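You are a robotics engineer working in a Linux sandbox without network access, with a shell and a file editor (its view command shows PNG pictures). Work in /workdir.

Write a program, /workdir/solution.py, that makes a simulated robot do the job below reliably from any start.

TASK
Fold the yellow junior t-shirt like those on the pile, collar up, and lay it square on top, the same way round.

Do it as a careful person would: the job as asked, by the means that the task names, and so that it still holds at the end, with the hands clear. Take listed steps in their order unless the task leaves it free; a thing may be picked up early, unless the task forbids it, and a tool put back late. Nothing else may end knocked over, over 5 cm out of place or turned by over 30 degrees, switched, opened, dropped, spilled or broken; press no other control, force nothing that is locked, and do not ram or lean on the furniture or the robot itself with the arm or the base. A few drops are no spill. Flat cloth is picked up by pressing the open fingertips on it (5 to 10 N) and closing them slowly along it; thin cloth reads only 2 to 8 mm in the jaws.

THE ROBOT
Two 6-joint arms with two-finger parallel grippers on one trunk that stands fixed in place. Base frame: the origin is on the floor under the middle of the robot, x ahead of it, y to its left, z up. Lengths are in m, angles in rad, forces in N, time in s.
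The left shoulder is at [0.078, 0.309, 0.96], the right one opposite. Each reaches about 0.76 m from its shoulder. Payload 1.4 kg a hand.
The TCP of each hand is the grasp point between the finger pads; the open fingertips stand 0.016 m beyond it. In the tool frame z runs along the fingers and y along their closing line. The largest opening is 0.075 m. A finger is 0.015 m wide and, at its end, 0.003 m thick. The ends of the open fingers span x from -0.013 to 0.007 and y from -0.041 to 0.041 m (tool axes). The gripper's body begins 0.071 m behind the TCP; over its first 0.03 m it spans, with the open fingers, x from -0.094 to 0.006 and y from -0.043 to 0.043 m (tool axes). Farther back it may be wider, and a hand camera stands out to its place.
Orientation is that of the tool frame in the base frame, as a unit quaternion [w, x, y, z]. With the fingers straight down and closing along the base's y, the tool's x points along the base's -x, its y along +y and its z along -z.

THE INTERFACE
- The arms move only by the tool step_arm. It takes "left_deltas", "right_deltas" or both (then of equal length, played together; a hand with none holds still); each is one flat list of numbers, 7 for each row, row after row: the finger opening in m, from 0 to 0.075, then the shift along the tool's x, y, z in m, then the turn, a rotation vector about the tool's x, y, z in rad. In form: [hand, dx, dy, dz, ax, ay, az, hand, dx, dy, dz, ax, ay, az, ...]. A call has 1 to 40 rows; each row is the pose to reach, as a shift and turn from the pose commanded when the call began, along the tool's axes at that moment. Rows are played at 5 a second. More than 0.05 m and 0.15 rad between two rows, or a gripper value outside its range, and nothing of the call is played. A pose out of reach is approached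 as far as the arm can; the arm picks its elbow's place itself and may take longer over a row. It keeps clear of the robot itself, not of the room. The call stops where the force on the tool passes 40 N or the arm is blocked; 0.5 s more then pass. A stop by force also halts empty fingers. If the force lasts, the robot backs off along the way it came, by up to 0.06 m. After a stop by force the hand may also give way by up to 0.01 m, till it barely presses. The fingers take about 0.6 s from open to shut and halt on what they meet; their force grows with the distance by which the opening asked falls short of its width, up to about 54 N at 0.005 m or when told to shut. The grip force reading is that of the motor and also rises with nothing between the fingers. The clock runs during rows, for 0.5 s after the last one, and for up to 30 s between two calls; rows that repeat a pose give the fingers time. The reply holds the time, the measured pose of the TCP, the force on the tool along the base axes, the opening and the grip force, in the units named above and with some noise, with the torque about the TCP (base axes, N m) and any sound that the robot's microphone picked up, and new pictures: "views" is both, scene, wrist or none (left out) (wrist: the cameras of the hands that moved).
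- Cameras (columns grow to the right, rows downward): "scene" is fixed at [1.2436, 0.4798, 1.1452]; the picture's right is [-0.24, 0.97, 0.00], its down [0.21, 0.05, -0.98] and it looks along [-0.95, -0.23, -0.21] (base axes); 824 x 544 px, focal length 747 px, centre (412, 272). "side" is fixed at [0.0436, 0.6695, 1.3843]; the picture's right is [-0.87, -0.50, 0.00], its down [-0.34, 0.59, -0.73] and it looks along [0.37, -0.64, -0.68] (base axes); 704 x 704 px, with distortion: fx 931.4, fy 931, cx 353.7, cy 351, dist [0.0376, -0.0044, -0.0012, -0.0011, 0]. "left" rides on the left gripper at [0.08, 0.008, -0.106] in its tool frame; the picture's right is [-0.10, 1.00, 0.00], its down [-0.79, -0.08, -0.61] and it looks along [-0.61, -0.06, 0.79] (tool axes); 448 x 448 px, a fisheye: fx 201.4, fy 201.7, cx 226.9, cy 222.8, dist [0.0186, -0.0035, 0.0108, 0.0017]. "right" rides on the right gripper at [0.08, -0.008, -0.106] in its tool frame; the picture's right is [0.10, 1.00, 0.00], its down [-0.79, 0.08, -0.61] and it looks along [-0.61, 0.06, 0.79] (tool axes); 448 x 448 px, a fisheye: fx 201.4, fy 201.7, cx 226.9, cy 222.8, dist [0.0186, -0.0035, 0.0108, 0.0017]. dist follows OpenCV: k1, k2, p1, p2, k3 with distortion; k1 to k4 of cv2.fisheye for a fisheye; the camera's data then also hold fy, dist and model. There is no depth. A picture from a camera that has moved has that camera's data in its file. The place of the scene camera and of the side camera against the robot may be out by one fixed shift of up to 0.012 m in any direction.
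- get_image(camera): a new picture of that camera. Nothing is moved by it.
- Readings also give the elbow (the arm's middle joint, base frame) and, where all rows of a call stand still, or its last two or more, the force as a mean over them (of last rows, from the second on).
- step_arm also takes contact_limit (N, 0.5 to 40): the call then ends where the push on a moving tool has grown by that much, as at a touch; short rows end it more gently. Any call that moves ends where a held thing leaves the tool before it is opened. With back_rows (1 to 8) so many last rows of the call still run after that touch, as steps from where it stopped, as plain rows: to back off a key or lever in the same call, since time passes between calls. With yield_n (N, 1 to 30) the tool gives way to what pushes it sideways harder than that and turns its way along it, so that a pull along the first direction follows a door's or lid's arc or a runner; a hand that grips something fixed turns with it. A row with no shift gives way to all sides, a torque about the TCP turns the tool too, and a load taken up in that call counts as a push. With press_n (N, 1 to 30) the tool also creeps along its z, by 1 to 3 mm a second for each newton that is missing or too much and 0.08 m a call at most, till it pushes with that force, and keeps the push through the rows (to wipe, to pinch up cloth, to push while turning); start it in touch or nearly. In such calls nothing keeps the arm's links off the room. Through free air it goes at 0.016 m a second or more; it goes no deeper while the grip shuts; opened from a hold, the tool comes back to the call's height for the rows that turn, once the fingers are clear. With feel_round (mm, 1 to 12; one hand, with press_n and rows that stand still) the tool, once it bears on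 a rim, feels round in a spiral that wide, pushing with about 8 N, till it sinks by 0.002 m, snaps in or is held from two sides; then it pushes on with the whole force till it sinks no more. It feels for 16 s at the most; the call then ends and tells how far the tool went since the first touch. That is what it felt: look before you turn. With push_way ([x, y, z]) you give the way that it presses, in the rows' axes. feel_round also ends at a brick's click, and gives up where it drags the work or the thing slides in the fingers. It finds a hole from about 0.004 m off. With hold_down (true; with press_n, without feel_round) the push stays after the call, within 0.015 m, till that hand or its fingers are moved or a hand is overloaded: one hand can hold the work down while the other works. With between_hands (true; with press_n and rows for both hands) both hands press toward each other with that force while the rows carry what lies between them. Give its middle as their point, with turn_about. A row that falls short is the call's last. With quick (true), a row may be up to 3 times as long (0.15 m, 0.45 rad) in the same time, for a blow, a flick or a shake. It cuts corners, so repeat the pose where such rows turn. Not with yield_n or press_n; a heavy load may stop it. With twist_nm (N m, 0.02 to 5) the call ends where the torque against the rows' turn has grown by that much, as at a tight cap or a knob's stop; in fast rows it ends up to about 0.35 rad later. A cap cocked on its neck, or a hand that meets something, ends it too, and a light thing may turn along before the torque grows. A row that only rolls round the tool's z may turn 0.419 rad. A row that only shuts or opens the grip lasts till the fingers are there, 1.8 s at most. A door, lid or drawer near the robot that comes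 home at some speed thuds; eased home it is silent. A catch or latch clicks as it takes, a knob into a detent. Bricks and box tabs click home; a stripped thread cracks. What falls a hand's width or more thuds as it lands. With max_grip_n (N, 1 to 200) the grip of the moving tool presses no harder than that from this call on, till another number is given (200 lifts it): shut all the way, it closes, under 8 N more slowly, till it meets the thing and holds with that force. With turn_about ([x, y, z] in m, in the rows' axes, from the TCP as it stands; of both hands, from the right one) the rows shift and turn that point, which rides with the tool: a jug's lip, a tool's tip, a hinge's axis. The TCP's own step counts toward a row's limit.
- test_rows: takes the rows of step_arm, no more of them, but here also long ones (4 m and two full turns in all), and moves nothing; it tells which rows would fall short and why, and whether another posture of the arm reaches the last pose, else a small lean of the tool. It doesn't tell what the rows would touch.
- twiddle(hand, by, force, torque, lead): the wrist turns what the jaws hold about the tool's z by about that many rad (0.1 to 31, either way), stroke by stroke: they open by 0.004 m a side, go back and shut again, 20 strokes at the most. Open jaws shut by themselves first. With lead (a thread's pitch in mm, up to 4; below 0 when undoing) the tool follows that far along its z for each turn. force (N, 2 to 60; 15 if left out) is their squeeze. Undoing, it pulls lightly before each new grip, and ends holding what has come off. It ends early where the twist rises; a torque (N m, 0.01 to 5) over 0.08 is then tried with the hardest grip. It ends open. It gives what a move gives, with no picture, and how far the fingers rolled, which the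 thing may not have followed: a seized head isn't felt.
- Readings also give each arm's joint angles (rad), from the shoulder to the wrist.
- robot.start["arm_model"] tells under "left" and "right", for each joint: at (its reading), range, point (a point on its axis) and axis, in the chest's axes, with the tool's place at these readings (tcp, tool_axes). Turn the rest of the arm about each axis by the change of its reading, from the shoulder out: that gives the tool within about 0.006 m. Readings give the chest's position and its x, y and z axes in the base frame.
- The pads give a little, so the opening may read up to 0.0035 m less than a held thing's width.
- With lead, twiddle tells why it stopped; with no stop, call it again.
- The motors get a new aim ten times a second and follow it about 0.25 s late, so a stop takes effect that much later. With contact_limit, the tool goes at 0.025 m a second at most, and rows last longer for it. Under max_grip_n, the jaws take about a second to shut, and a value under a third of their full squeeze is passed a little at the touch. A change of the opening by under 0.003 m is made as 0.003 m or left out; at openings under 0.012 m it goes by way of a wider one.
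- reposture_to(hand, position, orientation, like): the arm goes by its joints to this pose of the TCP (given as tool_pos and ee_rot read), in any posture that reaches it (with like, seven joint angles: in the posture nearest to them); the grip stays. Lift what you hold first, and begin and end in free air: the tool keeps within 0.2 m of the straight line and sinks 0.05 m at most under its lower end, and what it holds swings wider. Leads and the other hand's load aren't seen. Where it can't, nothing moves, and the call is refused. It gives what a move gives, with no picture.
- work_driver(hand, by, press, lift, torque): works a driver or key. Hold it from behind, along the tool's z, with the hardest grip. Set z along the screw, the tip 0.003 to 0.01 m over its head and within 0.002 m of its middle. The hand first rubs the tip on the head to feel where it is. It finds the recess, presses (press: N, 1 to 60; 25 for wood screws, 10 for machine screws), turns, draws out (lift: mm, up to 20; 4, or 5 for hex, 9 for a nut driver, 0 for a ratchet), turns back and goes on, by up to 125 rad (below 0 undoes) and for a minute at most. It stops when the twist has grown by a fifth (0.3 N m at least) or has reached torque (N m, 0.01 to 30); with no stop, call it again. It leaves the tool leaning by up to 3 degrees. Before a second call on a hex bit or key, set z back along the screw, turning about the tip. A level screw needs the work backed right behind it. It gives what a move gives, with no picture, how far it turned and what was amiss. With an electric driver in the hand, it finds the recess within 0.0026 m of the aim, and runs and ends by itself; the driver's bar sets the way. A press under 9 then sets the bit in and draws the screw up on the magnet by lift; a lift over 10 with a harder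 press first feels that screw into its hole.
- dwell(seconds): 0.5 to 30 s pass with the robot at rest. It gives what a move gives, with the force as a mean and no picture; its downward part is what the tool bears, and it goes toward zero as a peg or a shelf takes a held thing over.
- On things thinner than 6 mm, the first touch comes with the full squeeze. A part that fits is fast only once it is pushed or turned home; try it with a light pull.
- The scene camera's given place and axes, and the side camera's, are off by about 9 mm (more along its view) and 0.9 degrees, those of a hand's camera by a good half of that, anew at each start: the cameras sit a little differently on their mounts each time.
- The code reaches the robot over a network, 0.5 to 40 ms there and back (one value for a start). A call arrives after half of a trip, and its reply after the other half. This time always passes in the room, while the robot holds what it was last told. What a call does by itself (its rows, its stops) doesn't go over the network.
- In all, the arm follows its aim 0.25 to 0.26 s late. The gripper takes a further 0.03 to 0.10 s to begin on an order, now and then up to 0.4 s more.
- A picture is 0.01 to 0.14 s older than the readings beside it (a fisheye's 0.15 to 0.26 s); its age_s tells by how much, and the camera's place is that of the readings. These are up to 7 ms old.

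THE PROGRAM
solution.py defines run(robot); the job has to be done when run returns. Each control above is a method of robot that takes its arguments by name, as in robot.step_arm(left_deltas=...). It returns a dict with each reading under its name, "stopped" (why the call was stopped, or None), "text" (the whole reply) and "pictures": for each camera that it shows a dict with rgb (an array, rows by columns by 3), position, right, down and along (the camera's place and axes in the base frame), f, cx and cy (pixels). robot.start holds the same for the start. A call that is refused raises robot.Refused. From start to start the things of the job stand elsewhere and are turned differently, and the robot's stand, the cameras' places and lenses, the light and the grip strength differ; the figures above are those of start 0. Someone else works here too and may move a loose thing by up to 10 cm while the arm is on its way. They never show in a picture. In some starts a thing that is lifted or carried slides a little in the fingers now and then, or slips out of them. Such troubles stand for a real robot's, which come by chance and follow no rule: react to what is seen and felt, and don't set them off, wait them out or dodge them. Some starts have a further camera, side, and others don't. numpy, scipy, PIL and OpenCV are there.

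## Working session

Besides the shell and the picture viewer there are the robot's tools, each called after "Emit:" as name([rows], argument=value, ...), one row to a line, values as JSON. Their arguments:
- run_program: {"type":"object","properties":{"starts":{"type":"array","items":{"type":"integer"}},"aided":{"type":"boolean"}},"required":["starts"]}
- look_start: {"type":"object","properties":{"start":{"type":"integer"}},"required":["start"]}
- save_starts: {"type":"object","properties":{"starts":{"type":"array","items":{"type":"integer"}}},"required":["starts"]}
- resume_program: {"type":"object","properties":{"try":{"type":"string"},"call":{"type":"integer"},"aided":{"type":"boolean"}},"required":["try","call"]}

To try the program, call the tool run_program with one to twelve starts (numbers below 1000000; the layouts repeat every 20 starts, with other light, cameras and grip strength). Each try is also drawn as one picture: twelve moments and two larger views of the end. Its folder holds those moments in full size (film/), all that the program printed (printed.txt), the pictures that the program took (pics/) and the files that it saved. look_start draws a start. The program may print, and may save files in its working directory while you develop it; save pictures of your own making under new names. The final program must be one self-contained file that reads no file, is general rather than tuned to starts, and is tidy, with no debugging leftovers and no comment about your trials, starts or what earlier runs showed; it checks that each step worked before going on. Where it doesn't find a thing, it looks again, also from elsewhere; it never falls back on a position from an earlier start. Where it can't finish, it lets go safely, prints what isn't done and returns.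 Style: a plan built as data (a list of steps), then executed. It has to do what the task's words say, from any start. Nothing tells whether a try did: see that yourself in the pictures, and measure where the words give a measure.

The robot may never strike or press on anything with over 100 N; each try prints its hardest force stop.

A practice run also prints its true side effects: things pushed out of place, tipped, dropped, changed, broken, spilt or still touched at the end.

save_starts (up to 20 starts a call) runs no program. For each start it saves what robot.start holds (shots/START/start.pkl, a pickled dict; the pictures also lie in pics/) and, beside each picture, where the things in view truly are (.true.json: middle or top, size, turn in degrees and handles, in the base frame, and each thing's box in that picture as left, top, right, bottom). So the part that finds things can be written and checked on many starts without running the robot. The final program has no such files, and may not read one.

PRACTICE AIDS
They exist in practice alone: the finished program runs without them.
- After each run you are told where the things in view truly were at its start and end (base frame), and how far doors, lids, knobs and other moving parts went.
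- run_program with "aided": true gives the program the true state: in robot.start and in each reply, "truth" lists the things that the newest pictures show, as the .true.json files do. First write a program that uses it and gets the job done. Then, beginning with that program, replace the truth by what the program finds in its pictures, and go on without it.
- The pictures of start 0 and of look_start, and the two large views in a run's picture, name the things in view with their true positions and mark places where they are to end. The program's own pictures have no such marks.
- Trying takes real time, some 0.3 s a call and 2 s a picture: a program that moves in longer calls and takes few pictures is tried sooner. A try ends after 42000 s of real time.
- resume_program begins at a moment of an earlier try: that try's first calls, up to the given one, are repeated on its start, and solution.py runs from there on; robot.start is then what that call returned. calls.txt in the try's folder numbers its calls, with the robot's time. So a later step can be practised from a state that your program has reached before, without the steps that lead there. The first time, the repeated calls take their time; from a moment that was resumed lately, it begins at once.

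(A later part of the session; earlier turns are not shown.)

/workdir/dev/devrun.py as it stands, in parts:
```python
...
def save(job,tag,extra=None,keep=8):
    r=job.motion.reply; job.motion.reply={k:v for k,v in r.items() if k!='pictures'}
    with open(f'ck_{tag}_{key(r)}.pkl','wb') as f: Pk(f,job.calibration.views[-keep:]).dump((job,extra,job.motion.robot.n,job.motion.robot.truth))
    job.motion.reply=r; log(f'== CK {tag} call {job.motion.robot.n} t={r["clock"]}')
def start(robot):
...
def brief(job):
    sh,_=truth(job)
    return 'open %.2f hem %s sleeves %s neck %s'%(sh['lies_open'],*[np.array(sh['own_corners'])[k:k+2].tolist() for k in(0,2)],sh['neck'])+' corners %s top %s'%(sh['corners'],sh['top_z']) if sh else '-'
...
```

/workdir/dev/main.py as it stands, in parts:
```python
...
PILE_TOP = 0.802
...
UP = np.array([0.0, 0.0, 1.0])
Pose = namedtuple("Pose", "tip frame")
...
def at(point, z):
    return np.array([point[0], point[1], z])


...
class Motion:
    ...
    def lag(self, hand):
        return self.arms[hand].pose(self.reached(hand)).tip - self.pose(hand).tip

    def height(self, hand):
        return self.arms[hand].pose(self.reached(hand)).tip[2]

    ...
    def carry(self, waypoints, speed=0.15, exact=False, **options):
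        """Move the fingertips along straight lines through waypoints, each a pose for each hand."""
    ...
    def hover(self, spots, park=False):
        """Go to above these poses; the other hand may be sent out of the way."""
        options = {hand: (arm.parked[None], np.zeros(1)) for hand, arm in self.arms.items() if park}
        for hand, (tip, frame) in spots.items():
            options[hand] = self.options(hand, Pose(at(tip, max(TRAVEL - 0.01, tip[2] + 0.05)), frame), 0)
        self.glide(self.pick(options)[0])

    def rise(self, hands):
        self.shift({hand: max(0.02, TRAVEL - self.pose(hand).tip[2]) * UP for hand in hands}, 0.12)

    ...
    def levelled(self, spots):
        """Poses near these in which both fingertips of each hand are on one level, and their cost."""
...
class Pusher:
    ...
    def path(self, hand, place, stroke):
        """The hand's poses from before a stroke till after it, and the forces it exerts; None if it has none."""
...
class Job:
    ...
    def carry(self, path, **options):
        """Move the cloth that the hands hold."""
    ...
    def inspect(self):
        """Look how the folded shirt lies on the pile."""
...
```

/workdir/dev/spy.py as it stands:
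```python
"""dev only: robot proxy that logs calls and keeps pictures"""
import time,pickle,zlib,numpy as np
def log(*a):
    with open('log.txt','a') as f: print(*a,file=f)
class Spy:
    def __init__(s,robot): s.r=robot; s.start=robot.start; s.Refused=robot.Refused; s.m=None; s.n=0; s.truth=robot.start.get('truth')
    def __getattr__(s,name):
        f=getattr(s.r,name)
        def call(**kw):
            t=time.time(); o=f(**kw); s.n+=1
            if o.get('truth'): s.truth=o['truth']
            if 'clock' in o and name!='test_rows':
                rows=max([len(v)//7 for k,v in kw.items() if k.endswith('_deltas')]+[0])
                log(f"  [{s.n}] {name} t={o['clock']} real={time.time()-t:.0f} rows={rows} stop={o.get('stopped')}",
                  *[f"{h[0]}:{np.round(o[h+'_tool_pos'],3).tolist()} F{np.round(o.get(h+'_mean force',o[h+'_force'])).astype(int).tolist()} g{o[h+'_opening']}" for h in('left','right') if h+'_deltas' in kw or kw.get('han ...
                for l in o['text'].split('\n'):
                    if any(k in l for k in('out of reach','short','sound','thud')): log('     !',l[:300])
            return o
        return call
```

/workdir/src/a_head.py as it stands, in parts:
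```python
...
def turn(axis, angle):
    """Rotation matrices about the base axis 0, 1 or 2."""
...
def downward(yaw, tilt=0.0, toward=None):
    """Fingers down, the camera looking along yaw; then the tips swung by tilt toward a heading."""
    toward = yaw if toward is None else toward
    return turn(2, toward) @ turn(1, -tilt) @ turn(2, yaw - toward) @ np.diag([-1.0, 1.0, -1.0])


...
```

View /workdir/v/s.png

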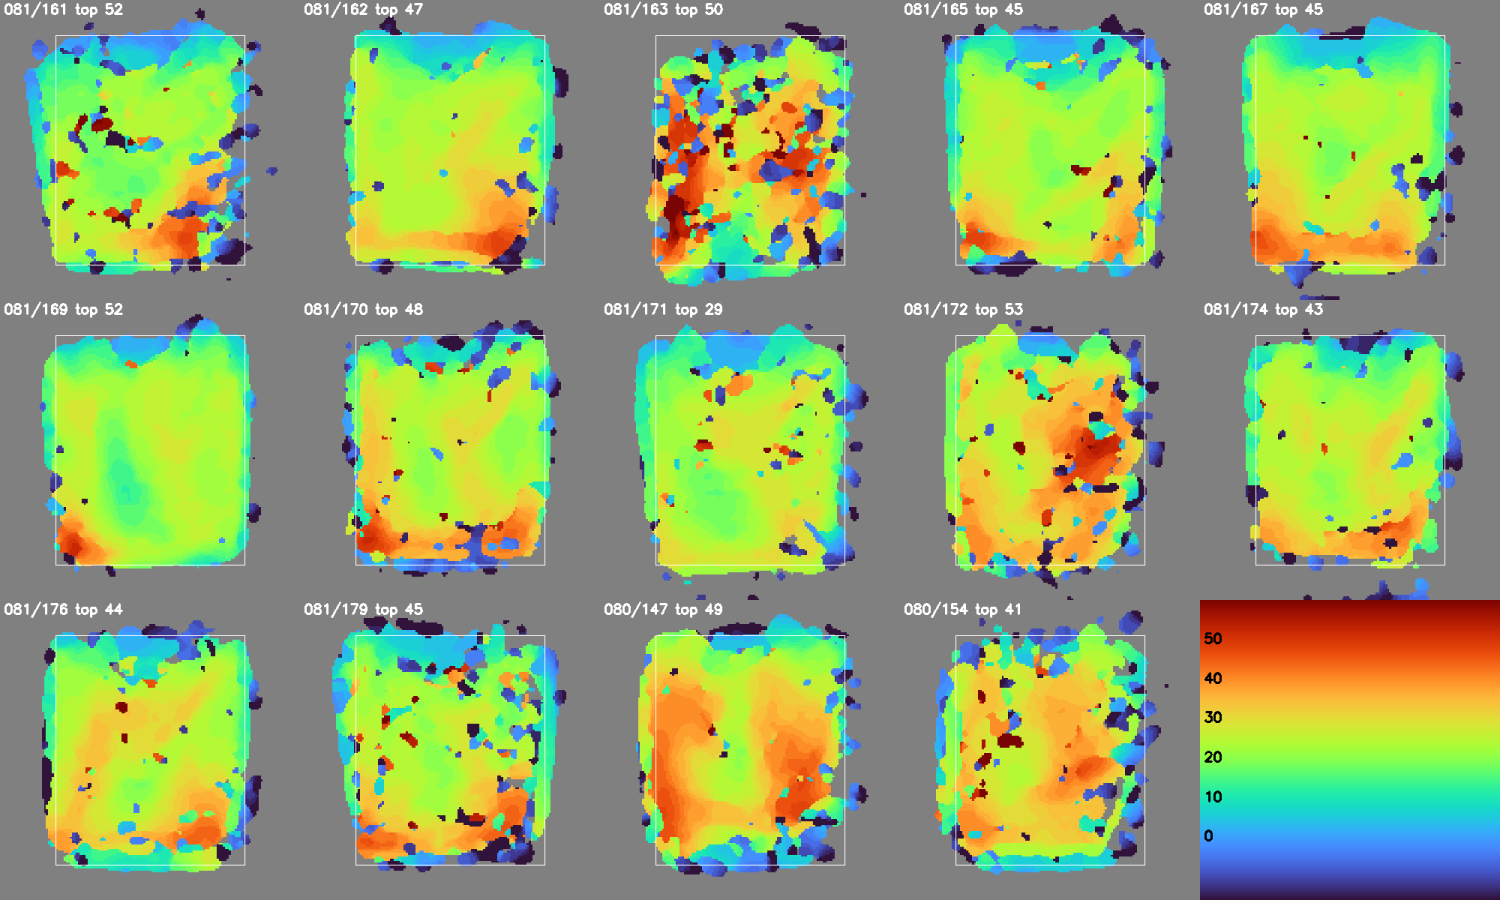

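```bash
cd /workdir; grep "CK" runs/081_start170/log.txt | tail -4; cat > solution.py <<'E'
import sys; sys.path.insert(0,'/workdir/dev')
from devrun import *
def pat(job,hand,along,left,depth,jaws):
    m=job.motion; p=at(job.pile.middle,PILE_TOP)+turn(2,job.pile.heading)@[along,left,depth]
    best=None
    spots,c=m.levelled({hand:Pose(p,downward(job.pile.heading+(np.pi if False else 0)))})
    m.jaws[hand]=jaws; m.hover({hand:Pose(spots[hand].tip+.04*UP,spots[hand].frame)},park=True)
    m.carry([spots],.06,hold=5); log('   pat',c,m.height(hand)-PILE_TOP,m.lag(hand))
    m.rise([hand])
def run(robot):
    job,_=start(robot)
    for stage,(depth,jaws) in enumerate(((0.004,.03),(-.02,.03))):
        pat(job,'right',-.092,.07,depth,jaws); job.motion.robot.get_image(camera='scene'); log(brief(job))
        pat(job,'right',-.092,-.065,depth,jaws); job.motion.robot.get_image(camera='scene'); log(brief(job))
        pat(job,'right',-.092,0,depth,jaws)
        job.inspect()
E
```

```text
== CK hang6 call 71 t=192.4
== CK print call 79 t=223.0
== CK hang8 call 85 t=244.8
== CK laid call 91 t=263.8
```

Emit:
resume_program(try="081_start170", call=91, aided=true)

```text
start 170: the program crashed; ended at 302 s after 15 calls; force stops 1, the hardest at 51 N; side effects: junior pile was pushed out of place; junior tee is still touched; picture: runs/082_start170/film.png
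truly, at the start (base frame, m): yellow junior t-shirt middle [0.37, -0.038, 0.77], its own corners (two of the hem, then the upper outer ends) [[0.334, -0.039, 0.742], [0.374, -0.062, 0.742], [0.405, -0.123, 0.741], [0.371, 0.057, 0.741]], the middle of its top edge [0.434, -0.027, 0.741], 20% lying open; folded yellow t-shirt middle [0.43, -0.311, 0.792], turned -92.0 degrees; folded yellow t-shirt middle [0.429, -0.311, 0.771], turned -91.0 degrees; folded yellow t-shirt middle [0.434, -0.319, 0.75], turned -93.0 degrees
truly, at the end (base frame, m): yellow junior t-shirt middle [0.364, -0.28, 0.812], its own corners (two of the hem, then the upper outer ends) [[0.386, -0.189, 0.804], [0.43, -0.234, 0.813], [0.381, -0.249, 0.809], [0.395, -0.292, 0.815]], the middle of its top edge [0.428, -0.186, 0.804], 29% lying open; folded yellow t-shirt middle [0.394, -0.279, 0.771], turned -40.0 degrees; folded yellow t-shirt middle [0.398, -0.274, 0.792], turned -42.0 degrees; folded yellow t-shirt middle [0.399, -0.277, 0.75], turned -42.0 degrees
Traceback (most recent call last):
  File "solution.py", line 13, in run
    pat(job,'right',-.092,.07,depth,jaws); job.motion.robot.get_image(camera='scene'); log(brief(job))
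    ~~~^^^^^^^^^^^^^^^^^^^^^^^^^^^^^^^^^^
  File "solution.py", line 8, in pat
    m.carry([spots],.06,hold=5); log('   pat',c,m.height(hand)-PILE_TOP,m.lag(hand))
    ~~~~~~~^^^^^^^^^^^^^^^^^^^^
  File "/workdir/dev/main.py", line 382, in carry
    self.follow({hand: q + exact * self.arms[hand].trailing(q) for hand, q in paths.items()}, speed, **options)
    ~~~~~~~~~~~^^^^^^^^^^^^^^^^^^^^^^^^^^^^^^^^^^^^^^^^^^^^^^^^^^^^^^^^^^^^^^^^^^^^^^^^^^^^^^^^^^^^^^^^^^^^^^^^
  File "/workdir/dev/main.py", line 331, in follow
    self.play({hand: np.column_stack([np.interp(times, clock, joint) for joint in q.T])
    ~~~~~~~~~^^^^^^^^^^^^^^^^^^^^^^^^^^^^^^^^^^^^^^^^^^^^^^^^^^^^^^^^^^^^^^^^^^^^^^^^^^
  File "/workdir/dev/main.py", line 301, in play
    raise Setback(f"a move ended early ({stopped or 'out of reach'})")
main.Setback: a move ended early (stopped in row 11 (right hand): the force on the tool passed its limit at 51 N (the readings are from after the stop); the commanded pose is now the measured one)
```

```bash
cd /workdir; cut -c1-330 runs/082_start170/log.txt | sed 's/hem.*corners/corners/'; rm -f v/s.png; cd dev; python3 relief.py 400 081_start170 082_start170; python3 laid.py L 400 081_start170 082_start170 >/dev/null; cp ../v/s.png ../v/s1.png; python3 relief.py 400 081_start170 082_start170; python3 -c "
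from PIL import Image
a,b=Image.open('../v/s1.png'),Image.open('../v/s.png'); c=Image.new('RGB',(1600,800)); c.paste(a,(0,0)); c.paste(b,(0,400)); c.save('../v/s.png')"
```

```text
resumed /workdir/runs/081_start170/ck_laid_263.8_0.335_-0.297.pkl 0.00040000000000001146
  [92] step_arm t=267.8 real=3 rows=17 stop=None l:[0.387, 0.428, 0.978] F[5, 1, 1] g0.0152 r:[0.276, -0.306, 0.905] F[2, 2, 1] g0.03
  [93] step_arm t=270.9 real=42 rows=13 stop=None r:[0.28, -0.306, 0.823] F[-1, 0, 10] g0.03
   pat 0.21036945853241057 0.011146823538649597 [ 0.002 -0.001  0.007]
  [94] step_arm t=272.2 real=24 rows=4 stop=None r:[0.273, -0.305, 0.903] F[-1, -1, -3] g0.03
open 0.30 corners [[0.387, -0.136, 0.815], [0.254, -0.289, 0.821], [0.394, -0.404, 0.823], [0.534, -0.25, 0.815]] top 0.842
  [96] step_arm t=273.6 real=1 rows=4 stop=None l:[0.386, 0.429, 0.978] F[3, 1, 2] g0.0152 r:[0.381, -0.387, 0.909] F[-6, 2, -1] g0.03
  [97] step_arm t=276.7 real=34 rows=13 stop=None r:[0.388, -0.388, 0.828] F[0, 0, 3] g0.03
   pat 0.0 0.011817473257409894 [0.006 0.001 0.008]
  [98] step_arm t=278.1 real=17 rows=4 stop=None r:[0.379, -0.386, 0.906] F[-1, 0, -2] g0.03
open 0.30 corners [[0.38, -0.137, 0.811], [0.255, -0.29, 0.822], [0.396, -0.407, 0.809], [0.534, -0.25, 0.814]] top 0.832
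  [100] step_arm t=279.1 real=1 rows=2 stop=None l:[0.386, 0.429, 0.978] F[3, 0, 1] g0.0152 r:[0.333, -0.346, 0.906] F[3, 0, 1] g0.03
  [101] step_arm t=282.2 real=21 rows=13 stop=None r:[0.337, -0.346, 0.824] F[0, -1, 3] g0.03
   pat 0.0 0.009219141391118346 [0.003 0.001 0.005]
  [102] step_arm t=283.5 real=16 rows=4 stop=None r:[0.328, -0.346, 0.905] F[-1, 0, -3] g0.03
  [103] step_arm t=288.5 real=4 rows=22 stop=None l:[0.468, -0.203, 1.107] F[-4, 5, -2] g0.0152 r:[0.388, -0.402, 1.0] F[-4, 1, -2] g0.0148
  [104] step_arm t=294.2 real=5 rows=25 stop=None l:[0.335, -0.234, 1.035] F[3, -4, 1] g0.0152 r:[0.522, -0.297, 0.987] F[-6, -1, -3] g0.0148
  truth open 0.30 corners [[0.38, -0.137, 0.811], [0.255, -0.291, 0.822], [0.396, -0.407, 0.81], [0.534, -0.25, 0.814]] top 0.832 pile (0.386 -0.277 50) (0.390 -0.277 51) (0.386 -0.281 52) (0.39
== CK laid call 104 t=294.2
   top print (array([-0.02 ,  0.001,  0.   ]), np.float64(-0.15400483930661402))
  [105] step_arm t=299.0 real=3 rows=17 stop=None l:[0.388, 0.429, 0.977] F[6, 2, 1] g0.0152 r:[0.277, -0.304, 0.898] F[2, 0, 2] g0.03
  [106] step_arm t=301.6 real=34 rows=14 stop=stopped in row 11 (right hand): the force on the tool passed its limit at 51 N (the readings are from after the stop); the commanded pose is now the measured one r:[0.248, -0.31, 0.814] F[-11, -3, 41] g0.03
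```

View /workdir/v/s.png

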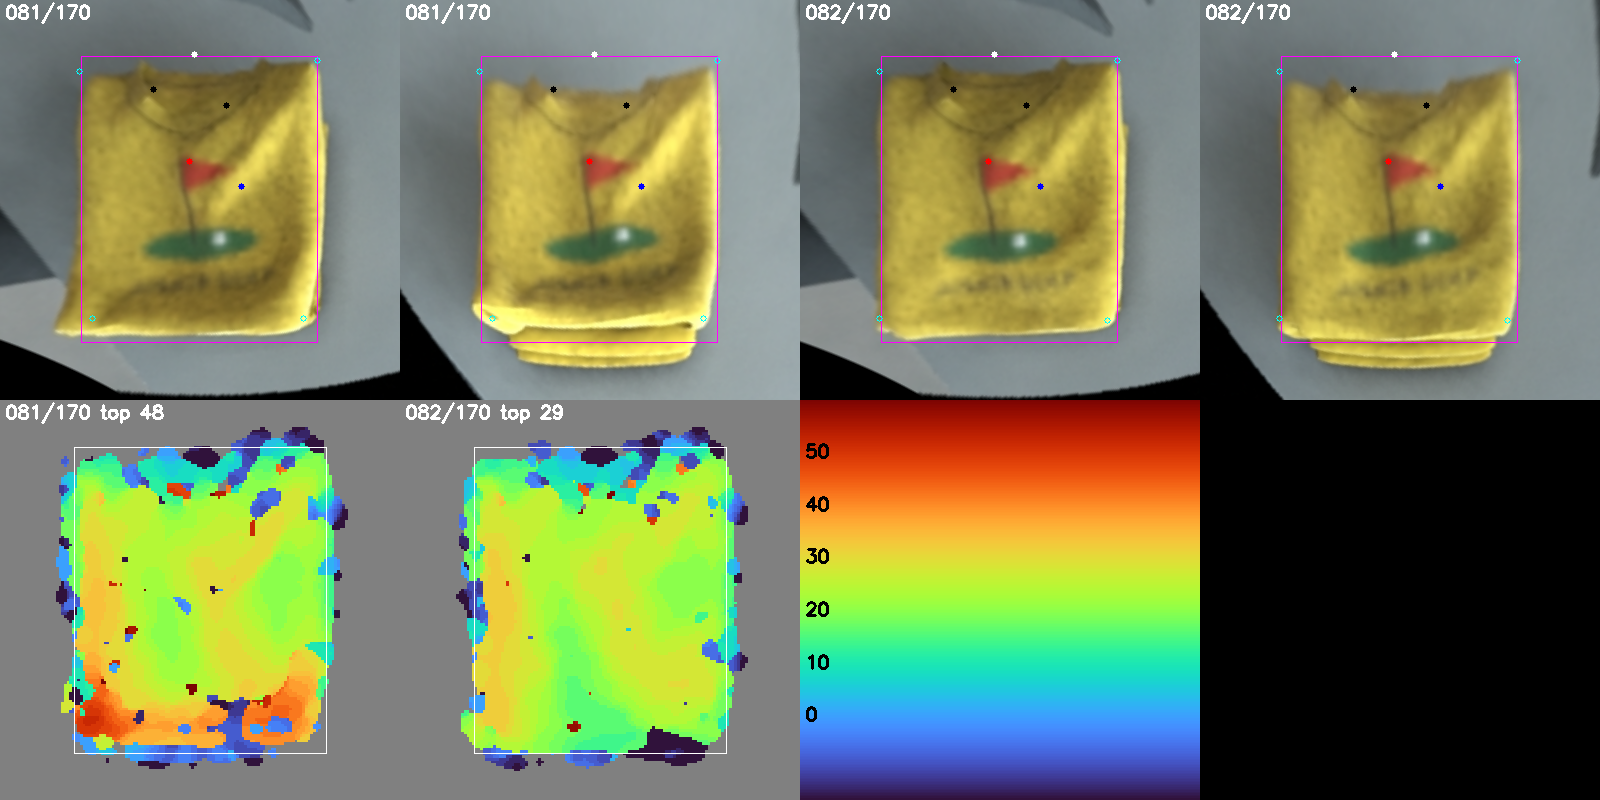

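```bash
cd /workdir; wc -l src/*.py; ls dev
```

```text
   99 src/a_head.py
  406 src/b_arm.py
  247 src/c_view.py
  199 src/d_find.py
  164 src/e_push.py
  111 src/f_site.py
  307 src/g_job.py
   47 src/h_plan.py
 1580 total
__pycache__
arm.py
ba_009_start16.pkl
ba_009_start3.pkl
ba_009_start9.pkl
build.py
cache_cal.pkl
cal.py
cal2.py
devrun.py
ed.py
film.py
final.py
fitclash.py
fitclash2.py
flat.py
fx.py
geo.py
hang.py
heap.py
hem.py
laid.py
last.py
lay.py
main.py
mkcache.py
multi.py
relief.py
shape.py
show.py
spy.py
src_070
src_planJ
states.py
stiff.py
strokes.py
surv.py
t_cal.py
t_cal2.py
t_cal3.py
t_cuff.py
t_ext.py
t_heap.py
t_heap2.py
t_mask.py
t_plan.py
t_pr.py
t_prior.py
t_tab.py
t_tie.py
t_tip.py
t_top.py
top.py
zone.py
```

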